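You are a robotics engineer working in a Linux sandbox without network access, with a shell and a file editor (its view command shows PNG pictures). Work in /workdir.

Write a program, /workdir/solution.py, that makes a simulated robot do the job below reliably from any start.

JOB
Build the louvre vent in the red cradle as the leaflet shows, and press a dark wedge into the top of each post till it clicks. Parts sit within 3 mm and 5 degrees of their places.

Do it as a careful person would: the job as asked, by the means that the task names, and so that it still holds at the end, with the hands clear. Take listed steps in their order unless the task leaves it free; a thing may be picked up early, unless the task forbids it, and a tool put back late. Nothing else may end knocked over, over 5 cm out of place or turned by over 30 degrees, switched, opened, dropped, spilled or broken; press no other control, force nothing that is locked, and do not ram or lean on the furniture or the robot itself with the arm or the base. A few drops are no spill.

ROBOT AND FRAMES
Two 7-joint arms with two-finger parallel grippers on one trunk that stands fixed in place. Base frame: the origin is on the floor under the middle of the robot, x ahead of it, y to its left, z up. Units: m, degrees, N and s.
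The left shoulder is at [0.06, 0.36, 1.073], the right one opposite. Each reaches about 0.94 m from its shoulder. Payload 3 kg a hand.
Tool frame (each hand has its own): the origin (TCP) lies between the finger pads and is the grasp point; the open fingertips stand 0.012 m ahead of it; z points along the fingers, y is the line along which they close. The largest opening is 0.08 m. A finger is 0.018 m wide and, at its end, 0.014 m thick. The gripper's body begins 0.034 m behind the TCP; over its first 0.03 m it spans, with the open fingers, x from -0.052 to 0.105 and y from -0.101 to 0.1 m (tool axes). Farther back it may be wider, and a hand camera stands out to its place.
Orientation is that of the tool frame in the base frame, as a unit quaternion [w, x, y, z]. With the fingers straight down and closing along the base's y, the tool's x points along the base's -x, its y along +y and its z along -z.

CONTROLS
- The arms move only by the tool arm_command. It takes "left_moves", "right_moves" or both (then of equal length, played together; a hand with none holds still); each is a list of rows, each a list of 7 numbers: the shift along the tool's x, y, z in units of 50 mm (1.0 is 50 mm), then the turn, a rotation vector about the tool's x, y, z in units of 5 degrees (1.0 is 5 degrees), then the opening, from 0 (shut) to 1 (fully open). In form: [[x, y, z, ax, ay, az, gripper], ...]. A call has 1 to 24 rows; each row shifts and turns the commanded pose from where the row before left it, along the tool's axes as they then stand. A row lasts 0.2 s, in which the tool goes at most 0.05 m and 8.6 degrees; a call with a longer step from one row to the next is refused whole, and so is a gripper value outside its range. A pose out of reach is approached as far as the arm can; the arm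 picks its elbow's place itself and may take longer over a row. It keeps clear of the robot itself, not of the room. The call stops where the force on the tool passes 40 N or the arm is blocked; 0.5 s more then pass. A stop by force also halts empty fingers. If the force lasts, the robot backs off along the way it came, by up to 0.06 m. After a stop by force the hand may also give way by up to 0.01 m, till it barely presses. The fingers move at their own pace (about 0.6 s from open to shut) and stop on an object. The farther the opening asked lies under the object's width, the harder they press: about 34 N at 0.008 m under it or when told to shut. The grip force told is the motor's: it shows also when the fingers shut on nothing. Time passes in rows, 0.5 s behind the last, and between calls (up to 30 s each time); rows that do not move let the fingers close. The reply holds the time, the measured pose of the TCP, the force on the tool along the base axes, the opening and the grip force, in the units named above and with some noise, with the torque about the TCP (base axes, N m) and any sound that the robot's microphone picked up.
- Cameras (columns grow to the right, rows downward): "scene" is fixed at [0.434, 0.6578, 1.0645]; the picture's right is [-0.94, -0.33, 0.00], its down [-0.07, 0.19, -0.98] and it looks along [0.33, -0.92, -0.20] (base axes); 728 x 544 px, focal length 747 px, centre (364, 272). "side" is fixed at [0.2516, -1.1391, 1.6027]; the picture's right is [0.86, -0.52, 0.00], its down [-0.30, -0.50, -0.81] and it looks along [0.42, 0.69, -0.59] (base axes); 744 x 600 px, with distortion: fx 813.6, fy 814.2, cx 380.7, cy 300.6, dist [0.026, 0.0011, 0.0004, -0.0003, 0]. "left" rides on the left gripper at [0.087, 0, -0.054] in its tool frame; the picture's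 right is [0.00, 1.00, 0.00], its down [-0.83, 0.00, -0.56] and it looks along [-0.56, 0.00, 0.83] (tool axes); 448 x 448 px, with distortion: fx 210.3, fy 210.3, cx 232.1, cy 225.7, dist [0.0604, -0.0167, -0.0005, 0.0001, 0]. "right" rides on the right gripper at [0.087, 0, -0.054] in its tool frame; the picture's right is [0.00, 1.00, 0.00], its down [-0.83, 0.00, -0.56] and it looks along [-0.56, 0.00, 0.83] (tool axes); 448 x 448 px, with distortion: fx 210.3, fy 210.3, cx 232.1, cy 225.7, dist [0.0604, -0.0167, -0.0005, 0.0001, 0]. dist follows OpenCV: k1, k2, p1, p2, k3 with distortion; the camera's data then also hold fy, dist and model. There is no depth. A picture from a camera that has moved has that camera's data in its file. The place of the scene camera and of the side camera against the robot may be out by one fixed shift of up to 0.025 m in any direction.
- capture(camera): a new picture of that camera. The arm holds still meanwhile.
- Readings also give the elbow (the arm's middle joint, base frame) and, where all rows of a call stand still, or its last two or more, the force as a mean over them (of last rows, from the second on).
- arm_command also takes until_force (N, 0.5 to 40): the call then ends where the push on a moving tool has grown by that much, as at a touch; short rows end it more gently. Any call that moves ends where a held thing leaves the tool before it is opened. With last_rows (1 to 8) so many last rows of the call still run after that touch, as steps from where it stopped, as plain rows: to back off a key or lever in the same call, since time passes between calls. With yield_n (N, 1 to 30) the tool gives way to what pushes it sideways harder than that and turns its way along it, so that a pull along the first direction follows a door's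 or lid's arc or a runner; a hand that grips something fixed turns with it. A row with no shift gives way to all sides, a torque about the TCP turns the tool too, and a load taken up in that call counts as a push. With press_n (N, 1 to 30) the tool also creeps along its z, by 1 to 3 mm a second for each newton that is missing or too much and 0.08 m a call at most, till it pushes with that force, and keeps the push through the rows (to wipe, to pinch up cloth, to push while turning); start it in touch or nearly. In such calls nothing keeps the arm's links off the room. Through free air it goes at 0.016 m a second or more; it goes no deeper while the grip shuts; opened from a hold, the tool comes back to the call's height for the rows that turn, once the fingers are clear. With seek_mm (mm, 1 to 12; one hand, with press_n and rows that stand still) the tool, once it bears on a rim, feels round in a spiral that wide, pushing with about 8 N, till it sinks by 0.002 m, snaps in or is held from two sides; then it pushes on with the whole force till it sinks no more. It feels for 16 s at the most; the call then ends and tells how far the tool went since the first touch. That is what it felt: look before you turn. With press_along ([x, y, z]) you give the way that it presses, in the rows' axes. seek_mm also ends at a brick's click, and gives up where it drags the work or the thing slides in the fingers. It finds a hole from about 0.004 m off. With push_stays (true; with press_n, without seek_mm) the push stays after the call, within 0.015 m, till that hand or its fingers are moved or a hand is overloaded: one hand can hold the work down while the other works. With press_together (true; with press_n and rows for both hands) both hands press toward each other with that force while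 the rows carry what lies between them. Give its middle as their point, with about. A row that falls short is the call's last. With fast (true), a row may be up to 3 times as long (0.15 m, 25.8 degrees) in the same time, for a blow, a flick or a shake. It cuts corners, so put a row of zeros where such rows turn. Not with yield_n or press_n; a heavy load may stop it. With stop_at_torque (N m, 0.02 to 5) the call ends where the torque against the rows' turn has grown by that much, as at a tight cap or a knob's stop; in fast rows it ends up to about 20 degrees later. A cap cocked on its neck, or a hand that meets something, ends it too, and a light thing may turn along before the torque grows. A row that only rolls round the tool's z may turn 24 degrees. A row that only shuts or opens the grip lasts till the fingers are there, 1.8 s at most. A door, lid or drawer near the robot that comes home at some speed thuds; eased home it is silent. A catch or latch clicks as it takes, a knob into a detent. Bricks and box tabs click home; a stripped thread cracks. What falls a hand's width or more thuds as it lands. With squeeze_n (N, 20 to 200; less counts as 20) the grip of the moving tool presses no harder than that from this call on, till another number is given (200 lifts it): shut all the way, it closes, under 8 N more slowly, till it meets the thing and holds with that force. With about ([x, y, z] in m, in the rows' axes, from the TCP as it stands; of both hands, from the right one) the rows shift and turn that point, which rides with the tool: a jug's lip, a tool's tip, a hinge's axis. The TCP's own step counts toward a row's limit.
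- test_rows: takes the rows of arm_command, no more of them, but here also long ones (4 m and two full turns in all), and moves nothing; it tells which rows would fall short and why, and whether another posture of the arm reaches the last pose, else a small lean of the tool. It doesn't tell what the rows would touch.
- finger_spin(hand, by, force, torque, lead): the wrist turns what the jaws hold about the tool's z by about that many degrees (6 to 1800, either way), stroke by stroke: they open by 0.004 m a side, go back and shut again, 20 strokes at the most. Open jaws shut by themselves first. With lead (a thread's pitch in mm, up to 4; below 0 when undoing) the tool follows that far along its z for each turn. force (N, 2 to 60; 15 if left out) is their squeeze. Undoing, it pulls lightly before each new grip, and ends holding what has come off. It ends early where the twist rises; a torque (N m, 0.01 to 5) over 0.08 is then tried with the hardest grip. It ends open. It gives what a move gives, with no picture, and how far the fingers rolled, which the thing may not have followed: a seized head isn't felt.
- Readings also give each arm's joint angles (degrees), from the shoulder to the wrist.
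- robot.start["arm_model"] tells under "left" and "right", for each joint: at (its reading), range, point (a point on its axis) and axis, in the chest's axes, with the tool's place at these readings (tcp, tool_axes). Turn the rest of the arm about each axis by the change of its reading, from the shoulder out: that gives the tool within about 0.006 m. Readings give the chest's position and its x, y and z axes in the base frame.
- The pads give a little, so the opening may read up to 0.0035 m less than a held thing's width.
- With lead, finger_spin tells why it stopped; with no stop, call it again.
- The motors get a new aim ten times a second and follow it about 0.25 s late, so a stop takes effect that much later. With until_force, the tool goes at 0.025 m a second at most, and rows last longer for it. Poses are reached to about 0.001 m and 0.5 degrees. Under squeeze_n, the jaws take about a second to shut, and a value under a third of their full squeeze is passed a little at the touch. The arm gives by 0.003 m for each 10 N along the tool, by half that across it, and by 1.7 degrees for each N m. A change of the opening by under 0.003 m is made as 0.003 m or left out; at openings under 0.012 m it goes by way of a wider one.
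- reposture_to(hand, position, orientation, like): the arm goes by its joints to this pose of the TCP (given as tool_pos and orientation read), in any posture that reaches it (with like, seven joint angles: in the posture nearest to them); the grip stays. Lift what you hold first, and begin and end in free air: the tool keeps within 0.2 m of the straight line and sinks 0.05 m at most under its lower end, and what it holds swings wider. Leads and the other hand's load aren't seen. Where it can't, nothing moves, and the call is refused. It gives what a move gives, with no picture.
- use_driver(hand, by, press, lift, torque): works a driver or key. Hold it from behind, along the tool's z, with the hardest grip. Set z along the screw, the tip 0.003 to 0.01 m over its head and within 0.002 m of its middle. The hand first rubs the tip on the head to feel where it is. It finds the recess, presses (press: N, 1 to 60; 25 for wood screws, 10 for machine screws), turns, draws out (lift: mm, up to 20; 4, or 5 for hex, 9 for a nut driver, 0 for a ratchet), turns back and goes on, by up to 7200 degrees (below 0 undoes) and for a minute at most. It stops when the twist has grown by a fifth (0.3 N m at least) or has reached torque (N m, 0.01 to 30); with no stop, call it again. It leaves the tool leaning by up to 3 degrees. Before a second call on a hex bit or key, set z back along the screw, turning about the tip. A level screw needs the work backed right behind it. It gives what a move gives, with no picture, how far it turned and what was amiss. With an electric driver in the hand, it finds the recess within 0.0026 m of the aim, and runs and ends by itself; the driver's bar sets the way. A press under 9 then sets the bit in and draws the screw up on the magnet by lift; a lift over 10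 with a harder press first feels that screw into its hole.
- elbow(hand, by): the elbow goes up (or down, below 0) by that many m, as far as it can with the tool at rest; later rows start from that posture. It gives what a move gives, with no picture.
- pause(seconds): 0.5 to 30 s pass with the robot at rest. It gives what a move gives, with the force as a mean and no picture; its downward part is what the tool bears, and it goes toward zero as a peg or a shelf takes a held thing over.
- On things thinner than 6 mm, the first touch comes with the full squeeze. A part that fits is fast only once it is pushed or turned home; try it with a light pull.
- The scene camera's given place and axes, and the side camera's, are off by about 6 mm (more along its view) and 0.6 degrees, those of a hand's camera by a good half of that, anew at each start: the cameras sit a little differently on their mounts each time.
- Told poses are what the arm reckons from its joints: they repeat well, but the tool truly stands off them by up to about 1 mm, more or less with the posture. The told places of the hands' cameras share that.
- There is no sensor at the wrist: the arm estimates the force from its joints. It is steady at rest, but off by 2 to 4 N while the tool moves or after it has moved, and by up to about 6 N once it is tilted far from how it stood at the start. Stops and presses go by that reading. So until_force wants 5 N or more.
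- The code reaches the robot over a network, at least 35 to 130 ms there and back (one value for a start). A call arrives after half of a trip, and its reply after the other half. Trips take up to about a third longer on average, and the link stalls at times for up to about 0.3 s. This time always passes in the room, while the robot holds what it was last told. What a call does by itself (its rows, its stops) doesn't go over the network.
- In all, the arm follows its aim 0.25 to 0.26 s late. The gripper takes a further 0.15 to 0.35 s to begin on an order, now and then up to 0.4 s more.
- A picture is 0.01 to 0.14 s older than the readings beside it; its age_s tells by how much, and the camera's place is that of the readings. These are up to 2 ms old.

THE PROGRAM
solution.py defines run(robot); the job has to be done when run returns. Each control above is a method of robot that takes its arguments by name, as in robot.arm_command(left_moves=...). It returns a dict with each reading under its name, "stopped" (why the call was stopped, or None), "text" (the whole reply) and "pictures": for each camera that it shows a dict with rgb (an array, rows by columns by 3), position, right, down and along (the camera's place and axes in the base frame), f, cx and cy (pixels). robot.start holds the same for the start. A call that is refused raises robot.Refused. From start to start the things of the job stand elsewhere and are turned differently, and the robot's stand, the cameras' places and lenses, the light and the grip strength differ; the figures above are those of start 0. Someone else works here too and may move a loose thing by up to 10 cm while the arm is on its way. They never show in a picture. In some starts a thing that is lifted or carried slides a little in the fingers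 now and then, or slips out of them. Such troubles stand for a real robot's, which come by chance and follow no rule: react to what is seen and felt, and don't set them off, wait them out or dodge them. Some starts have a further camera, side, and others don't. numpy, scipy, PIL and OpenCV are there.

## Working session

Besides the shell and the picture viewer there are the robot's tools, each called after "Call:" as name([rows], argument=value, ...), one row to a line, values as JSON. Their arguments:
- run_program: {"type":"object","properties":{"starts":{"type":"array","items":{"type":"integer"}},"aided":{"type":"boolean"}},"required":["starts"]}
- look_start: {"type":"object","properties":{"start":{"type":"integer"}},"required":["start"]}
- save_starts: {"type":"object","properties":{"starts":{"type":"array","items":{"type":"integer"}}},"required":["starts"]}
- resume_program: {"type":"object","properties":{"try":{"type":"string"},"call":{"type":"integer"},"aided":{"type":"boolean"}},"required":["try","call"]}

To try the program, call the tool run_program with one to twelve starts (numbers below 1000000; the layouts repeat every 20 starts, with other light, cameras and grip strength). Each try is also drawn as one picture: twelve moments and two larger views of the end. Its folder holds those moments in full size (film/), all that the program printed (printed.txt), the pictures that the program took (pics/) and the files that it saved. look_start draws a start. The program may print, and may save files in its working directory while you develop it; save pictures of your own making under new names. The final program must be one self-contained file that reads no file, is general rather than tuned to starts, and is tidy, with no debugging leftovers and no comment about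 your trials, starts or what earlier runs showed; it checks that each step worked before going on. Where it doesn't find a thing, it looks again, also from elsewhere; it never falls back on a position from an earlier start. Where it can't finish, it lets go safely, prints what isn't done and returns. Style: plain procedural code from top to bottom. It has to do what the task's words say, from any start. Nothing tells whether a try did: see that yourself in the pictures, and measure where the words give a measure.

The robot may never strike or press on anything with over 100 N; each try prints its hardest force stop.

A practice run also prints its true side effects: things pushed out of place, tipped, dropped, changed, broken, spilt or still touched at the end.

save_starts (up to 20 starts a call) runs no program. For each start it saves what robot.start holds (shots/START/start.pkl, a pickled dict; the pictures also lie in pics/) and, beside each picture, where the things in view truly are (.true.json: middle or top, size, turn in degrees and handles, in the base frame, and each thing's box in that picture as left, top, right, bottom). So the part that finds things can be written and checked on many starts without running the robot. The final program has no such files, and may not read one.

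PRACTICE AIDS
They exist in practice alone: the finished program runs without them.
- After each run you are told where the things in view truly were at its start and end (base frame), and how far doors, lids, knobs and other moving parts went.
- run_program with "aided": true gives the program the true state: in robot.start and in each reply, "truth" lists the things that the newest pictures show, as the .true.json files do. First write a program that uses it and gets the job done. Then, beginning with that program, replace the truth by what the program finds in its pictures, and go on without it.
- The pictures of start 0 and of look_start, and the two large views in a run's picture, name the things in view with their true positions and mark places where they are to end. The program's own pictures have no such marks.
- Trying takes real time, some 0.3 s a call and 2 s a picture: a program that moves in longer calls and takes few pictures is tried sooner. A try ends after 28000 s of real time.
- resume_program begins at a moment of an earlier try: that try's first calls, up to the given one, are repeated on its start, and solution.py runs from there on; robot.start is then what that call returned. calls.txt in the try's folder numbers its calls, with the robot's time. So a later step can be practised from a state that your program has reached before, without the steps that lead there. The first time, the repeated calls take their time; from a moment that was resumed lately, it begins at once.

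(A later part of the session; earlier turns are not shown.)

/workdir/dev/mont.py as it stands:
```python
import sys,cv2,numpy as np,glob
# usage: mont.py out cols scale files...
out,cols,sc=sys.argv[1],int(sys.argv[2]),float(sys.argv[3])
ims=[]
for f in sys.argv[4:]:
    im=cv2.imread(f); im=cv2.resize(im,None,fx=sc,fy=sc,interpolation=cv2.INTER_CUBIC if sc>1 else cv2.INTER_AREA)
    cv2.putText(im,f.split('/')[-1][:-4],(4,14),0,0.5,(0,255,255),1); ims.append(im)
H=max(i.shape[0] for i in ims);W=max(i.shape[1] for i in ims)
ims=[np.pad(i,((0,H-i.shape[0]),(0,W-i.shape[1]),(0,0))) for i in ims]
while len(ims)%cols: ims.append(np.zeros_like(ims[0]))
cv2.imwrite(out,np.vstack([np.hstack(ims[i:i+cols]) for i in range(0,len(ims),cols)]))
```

View /workdir/runs/009_start32/film.png

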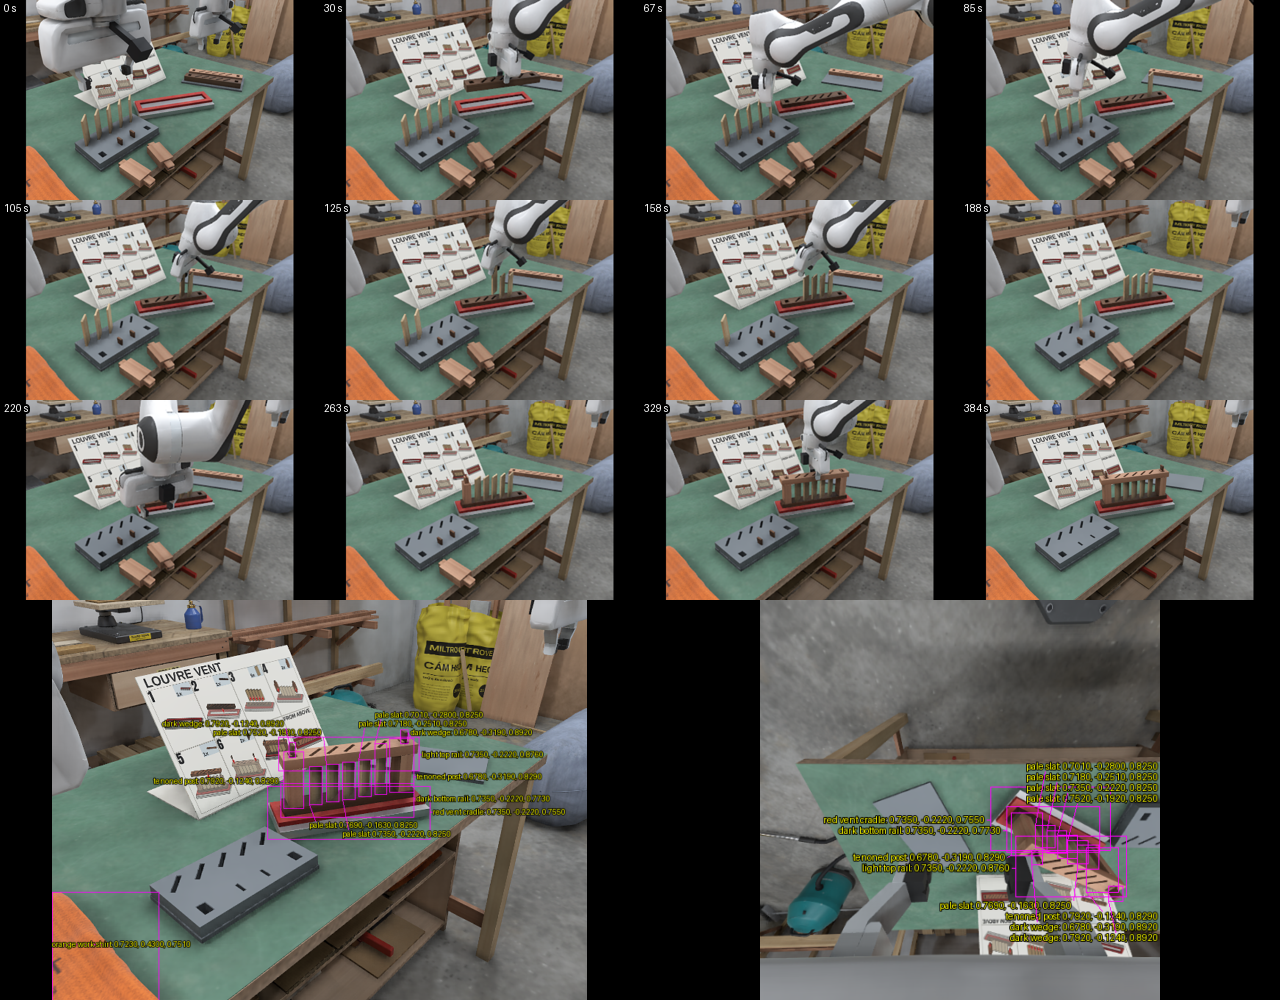

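```bash
cd /workdir; sed -n '1,/^PICK 39/p' runs/009_start22/log.txt | grep -v "travel\|fingers" | cut -c1-120; python3 dev/mont.py /tmp/a.png 2 0.6 runs/009_start22/v015.jpg runs/009_start22/v017.jpg runs/009_start22/v009.jpg runs/009_start22/v039.jpg
```

```text
   look 2 right t=2 faint 22
     calibrate True [-0.0024 -0.0018 -0.0042|0.0 -0.0 -0.1] [-0.22095013 -0.14936161  4.72304201]
   look 4 left t=3 faint 25
     calibrate True [0.0017 -0.0005 -0.0027|0.0 0.1 0.3] [-0.23889017 -0.13701344  4.66338205]
     discover cradle right 0.80 [0.7091 -0.1815 0.7381|-0.0 0.0 -69.0]
     discover cradle left 0.85 [0.7127 -0.1932 0.7395|-0.0 -0.0 110.9]
     discover rack right 0.14 [0.7231 -0.4468 0.7400|0.0 0.0 177.4]
     discover rack left 0.64 [0.7351 0.1663 0.7397|-0.0 -0.0 -94.1]
     discover leaflet right 0.84 [0.9415 -0.0862 0.7456|-0.0 -0.1 -91.9]
     discover leaflet left 0.60 [1.1214 -0.1128 0.7400|-0.0 0.0 75.1]
     discover top rail right 0.90 [0.7130 -0.5388 0.7478|0.1 0.6 -163.5]
     discover top rail left 0.34 [1.2606 0.8098 0.7417|-2.0 2.4 43.2]
     discover bottom rail right 0.91 [0.7108 -0.4260 0.7455|1.3 -1.2 -0.1]
     discover bottom rail left 0.47 [1.2208 0.7162 0.7443|-1.9 7.9 74.4]
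     fit rack        0.63 (e0.64 c0.87 L1261) d [-0. -0.  0.] mm [ 0.  -0.  -0.1] deg
PICK 4 t=3 bottom rail right w44 lean 0 x0 open 0.066 [0.7108 -0.4260 0.7455|1.3 -1.2 -0.1]
   look 7 right t=16 faint 17
     fit bottom rail 0.84 (e0.85 c0.85 L1228) d [-1.   0.   2.2] mm [-0.1  0.2 -0.3] deg
     discover bottom rail right 0.85 [0.7097 -0.4264 0.7479|0.2 -1.1 -0.4]
   look 9 right t=18 faint 14
     fit bottom rail 0.93 (e0.94 c0.90 L1442) d [ 0.7 -0.2  1.2] mm [-0.6  0.9 -0.1] deg
    follow 11 right err [-0.3  0.1  0.2] [-0.4 -0.   0.2] F [0.5 0.9 0.6] o 0.0659 
INSERT 13 t=24 bottom rail ('cradle', 0)
   look 15 right t=27 faint 17
     fit bottom rail 0.90 (e0.90 c0.80 L1288) d [ 0.2 -0.   0.1] mm [0.  0.2 0. ] deg
     fit cradle      0.91 (e0.92 c0.71 L855) d [ 0.8 -0.3 -0.4] mm [0.2 0.  0.3] deg
     discover cradle right 0.75 [0.7250 -0.2243 0.7393|0.1 0.2 111.1]
   look 17 right t=30 faint 12
     fit bottom rail 0.93 (e0.94 c0.92 L1265) d [-0.1 -0.5  0.5] mm [ 0.1 -0.1  0.1] deg
    follow 19 right err [ 0.5 -0.3 12.9] [-0.1 -0.1  0.3] F [1.3 1.  0.8] o 0.0437 TOUCH
    feel [-2.9  1.  -4.2] F [2.7 1.4 1.7] it sank and bears again, or is held from two sides; the comm
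   look 23 right t=42 faint 17
     fit bottom rail 0.88 (e0.89 c0.84 L1299) d [ 0.2  0.6 -0.2] mm [-0.  -1.6 -0. ] deg
     fit cradle      0.89 (e0.90 c0.70 L876) d [-0.  -0.4 -0.2] mm [0.2 0.  0. ] deg
     discover cradle right 0.68 [0.7307 -0.2381 0.7392|0.1 0.1 111.2]
   look 25 right t=45 faint 12
     fit bottom rail 0.94 (e0.94 c0.84 L1280) d [-0.5 -0.4  0.2] mm [ 0.1 -0.2 -0. ] deg
    follow 27 right err [ 0.8 -0.5 12.8] [-0.2 -0.2  0.1] F [-0.3  0.   1.2] o 0.0437 TOUCH
    feel [-2.6  2.4 -4. ] F [-0.4 -0.8  1.8] it sank and bears again, or is held from two sides; the comm
   look 31 right t=59 faint 17
     fit bottom rail 0.92 (e0.92 c0.86 L1294) d [ 0.5  0.4 -0.2] mm [ 0.  -1.1  0.3] deg
     fit cradle      0.96 (e0.97 c0.67 L874) d [ 8.9  0.2 -0.4] mm [ 0.2 -0.   0. ] deg
     discover cradle right 0.96 [0.7091 -0.1834 0.7392|0.1 0.2 111.2]
    follow 32 right err [-1.  -2.9 -0.4] [-0.   0.3  0.1] F [ 2.6  0.6 -0.1] o 0.0437 
   look 33 right t=62 faint 12
     fit bottom rail 0.90 (e0.91 c0.86 L1278) d [ 0.1  0.4 -0.2] mm [-0.   0.2  0.1] deg
    follow 35 right err [-0.3  0.7  9. ] [-0.4 -0.4 -0.3] F [1.4 0.1 0.5] o 0.0437 TOUCH
    feel [-3.9 -1.7 -5.7] F [8.1 3.7 2.3] 
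    follow 38 right err [-2.9 -0.1 -1.7] [-0.1  0.3  0.1] F [2.3 0.7 0.7] o 0.0655 
   look 39 right t=86 faint 13
     fit cradle      0.94 (e0.95 c0.93 L2767) d [0.3 4.1 0.2] mm [-0.   0.1 -0.7] deg
     fit bottom rail 0.92 (e0.92 c0.86 L1496) d [-0.1 -0.1  0.2] mm [ 0.  -0.1 -0. ] deg
PICK 39 t=86 slat 5 right w40 lean -20 x0 open 0.062 [0.7686 0.0757 0.7487|-0.0 -0.0 -49.2]
```

View /tmp/a.png

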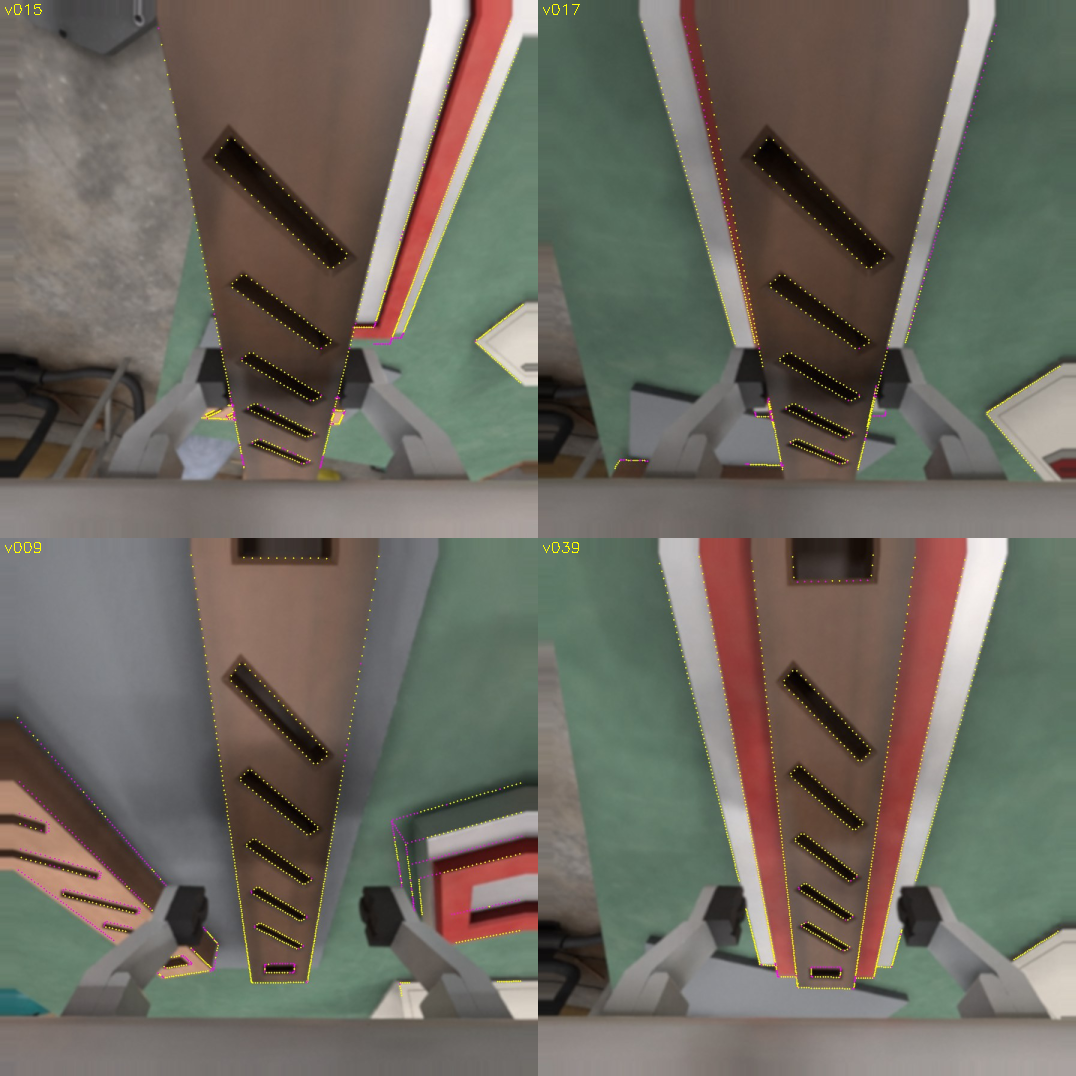

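```bash
cd /workdir; grep "discover" runs/009_start28/log.txt | head -12 | cut -c1-100; grep END runs/009_start28/log.txt | grep "rail\|leaf"; for s in 22 23 25 28 32 36; do grep "discover leaflet\|discover post" runs/009_start$s/log.txt | head -4| cut -c14-100; done; python3 dev/mont.py /tmp/a.png 4 0.36 runs/009_start{28,23,25,32}/v00{2,4}.jpg
```

```text
     discover cradle right 0.89 [0.7597 -0.1582 0.7387|0.0 0.0 70.7]
     discover cradle left 0.80 [0.7590 -0.1629 0.7383|0.0 0.0 70.7]
     discover rack right 0.21 [0.8221 -0.4348 0.7401|-0.0 -0.0 -2.7]
     discover rack left 0.64 [0.7753 0.1690 0.7395|0.1 0.0 -90.0]
     discover leaflet right 0.56 [1.2543 -0.1097 0.7409|-0.0 0.0 91.4]
     discover leaflet left 0.44 [1.2653 -0.2148 0.7416|-0.0 0.0 13.7]
     discover top rail right 0.85 [0.8871 -0.5409 0.7415|10.7 -0.1 -1.7]
     discover top rail left 0.35 [1.2810 0.8123 0.7400|-5.8 21.4 44.7]
     discover bottom rail right 0.84 [0.8423 -0.4099 0.7404|-2.4 8.2 172.2]
     discover bottom rail left 0.39 [1.2279 0.7132 0.7412|-8.6 -3.4 -102.0]
     discover post 1 right 0.00 [0.0000 0.0000 0.0000|0.0 0.0 0.0]
     discover post 1 left 0.83 [0.6940 0.1366 0.7510|124.6 -5.1 -124.2]
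  END slat 1 bottom rail [0.7358 -0.2242 0.8237|-0.0 -0.0 -64.3]
  END slat 2 bottom rail [0.7465 -0.1923 0.8237|0.3 -0.2 -64.2]
  END slat 3 bottom rail [0.7582 -0.1602 0.8242|0.2 0.1 -64.0]
  END slat 4 bottom rail [0.7801 -0.0961 0.8243|0.5 -0.2 -64.2]
  END slat 5 bottom rail [0.7691 -0.1283 0.8233|0.5 0.0 -64.2]
  END leaflet None [1.1869 -0.1113 0.8732|-0.0 0.0 91.4]
  END top rail None [0.8871 -0.5433 0.7544|10.7 -0.1 -1.7]
  END bottom rail cradle [0.7582 -0.1601 0.7758|-0.0 0.3 -109.2]
  END post 1 bottom rail [0.7210 -0.2671 0.8299|0.2 0.3 -109.3]
  END post 2 bottom rail [0.7951 -0.0540 0.8299|0.5 0.3 -109.0]
 leaflet right 0.84 [0.9415 -0.0862 0.7456|-0.0 -0.1 -91.9]
 leaflet left 0.60 [1.1214 -0.1128 0.7400|-0.0 0.0 75.1]
 leaflet right 0.52 [1.0725 -0.1646 0.7378|-0.0 -0.1 72.7]
 leaflet left 0.85 [1.0054 -0.1437 0.7405|-0.2 -0.1 -86.2]
 post 1 right 0.00 [0.0000 0.0000 0.0000|0.0 0.0 0.0]
 post 1 left 0.61 [0.8285 0.2721 0.7497|-61.2 63.3 72.3]
 leaflet right 0.94 [1.0090 -0.1765 0.7428|-0.3 -0.4 -94.7]
 leaflet left 0.56 [1.0283 -0.1838 0.7388|0.1 0.1 -89.7]
 post 2 right 0.75 [0.6959 0.0512 0.7515|66.5 70.8 -67.9]
 post 2 left 0.68 [0.6962 0.0511 0.7485|67.7 70.1 -65.8]
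 leaflet right 0.56 [1.2543 -0.1097 0.7409|-0.0 0.0 91.4]
 leaflet left 0.44 [1.2653 -0.2148 0.7416|-0.0 0.0 13.7]
 post 1 right 0.00 [0.0000 0.0000 0.0000|0.0 0.0 0.0]
 post 1 left 0.83 [0.6940 0.1366 0.7510|124.6 -5.1 -124.2]
 leaflet right 0.78 [1.2954 -0.2680 0.7409|-0.0 0.0 67.3]
 leaflet left 0.58 [1.2368 -0.2480 0.7410|0.0 -0.0 7.2]
 post 1 right 0.00 [0.0000 0.0000 0.0000|0.0 0.0 0.0]
 post 1 left 0.88 [0.6287 0.1393 0.7488|122.6 -2.7 -123.9]
 leaflet right 0.57 [1.0947 -0.2791 0.7428|0.1 0.1 -90.5]
 leaflet left 0.48 [1.1722 -0.4134 0.7410|-0.0 -0.0 -35.8]
```

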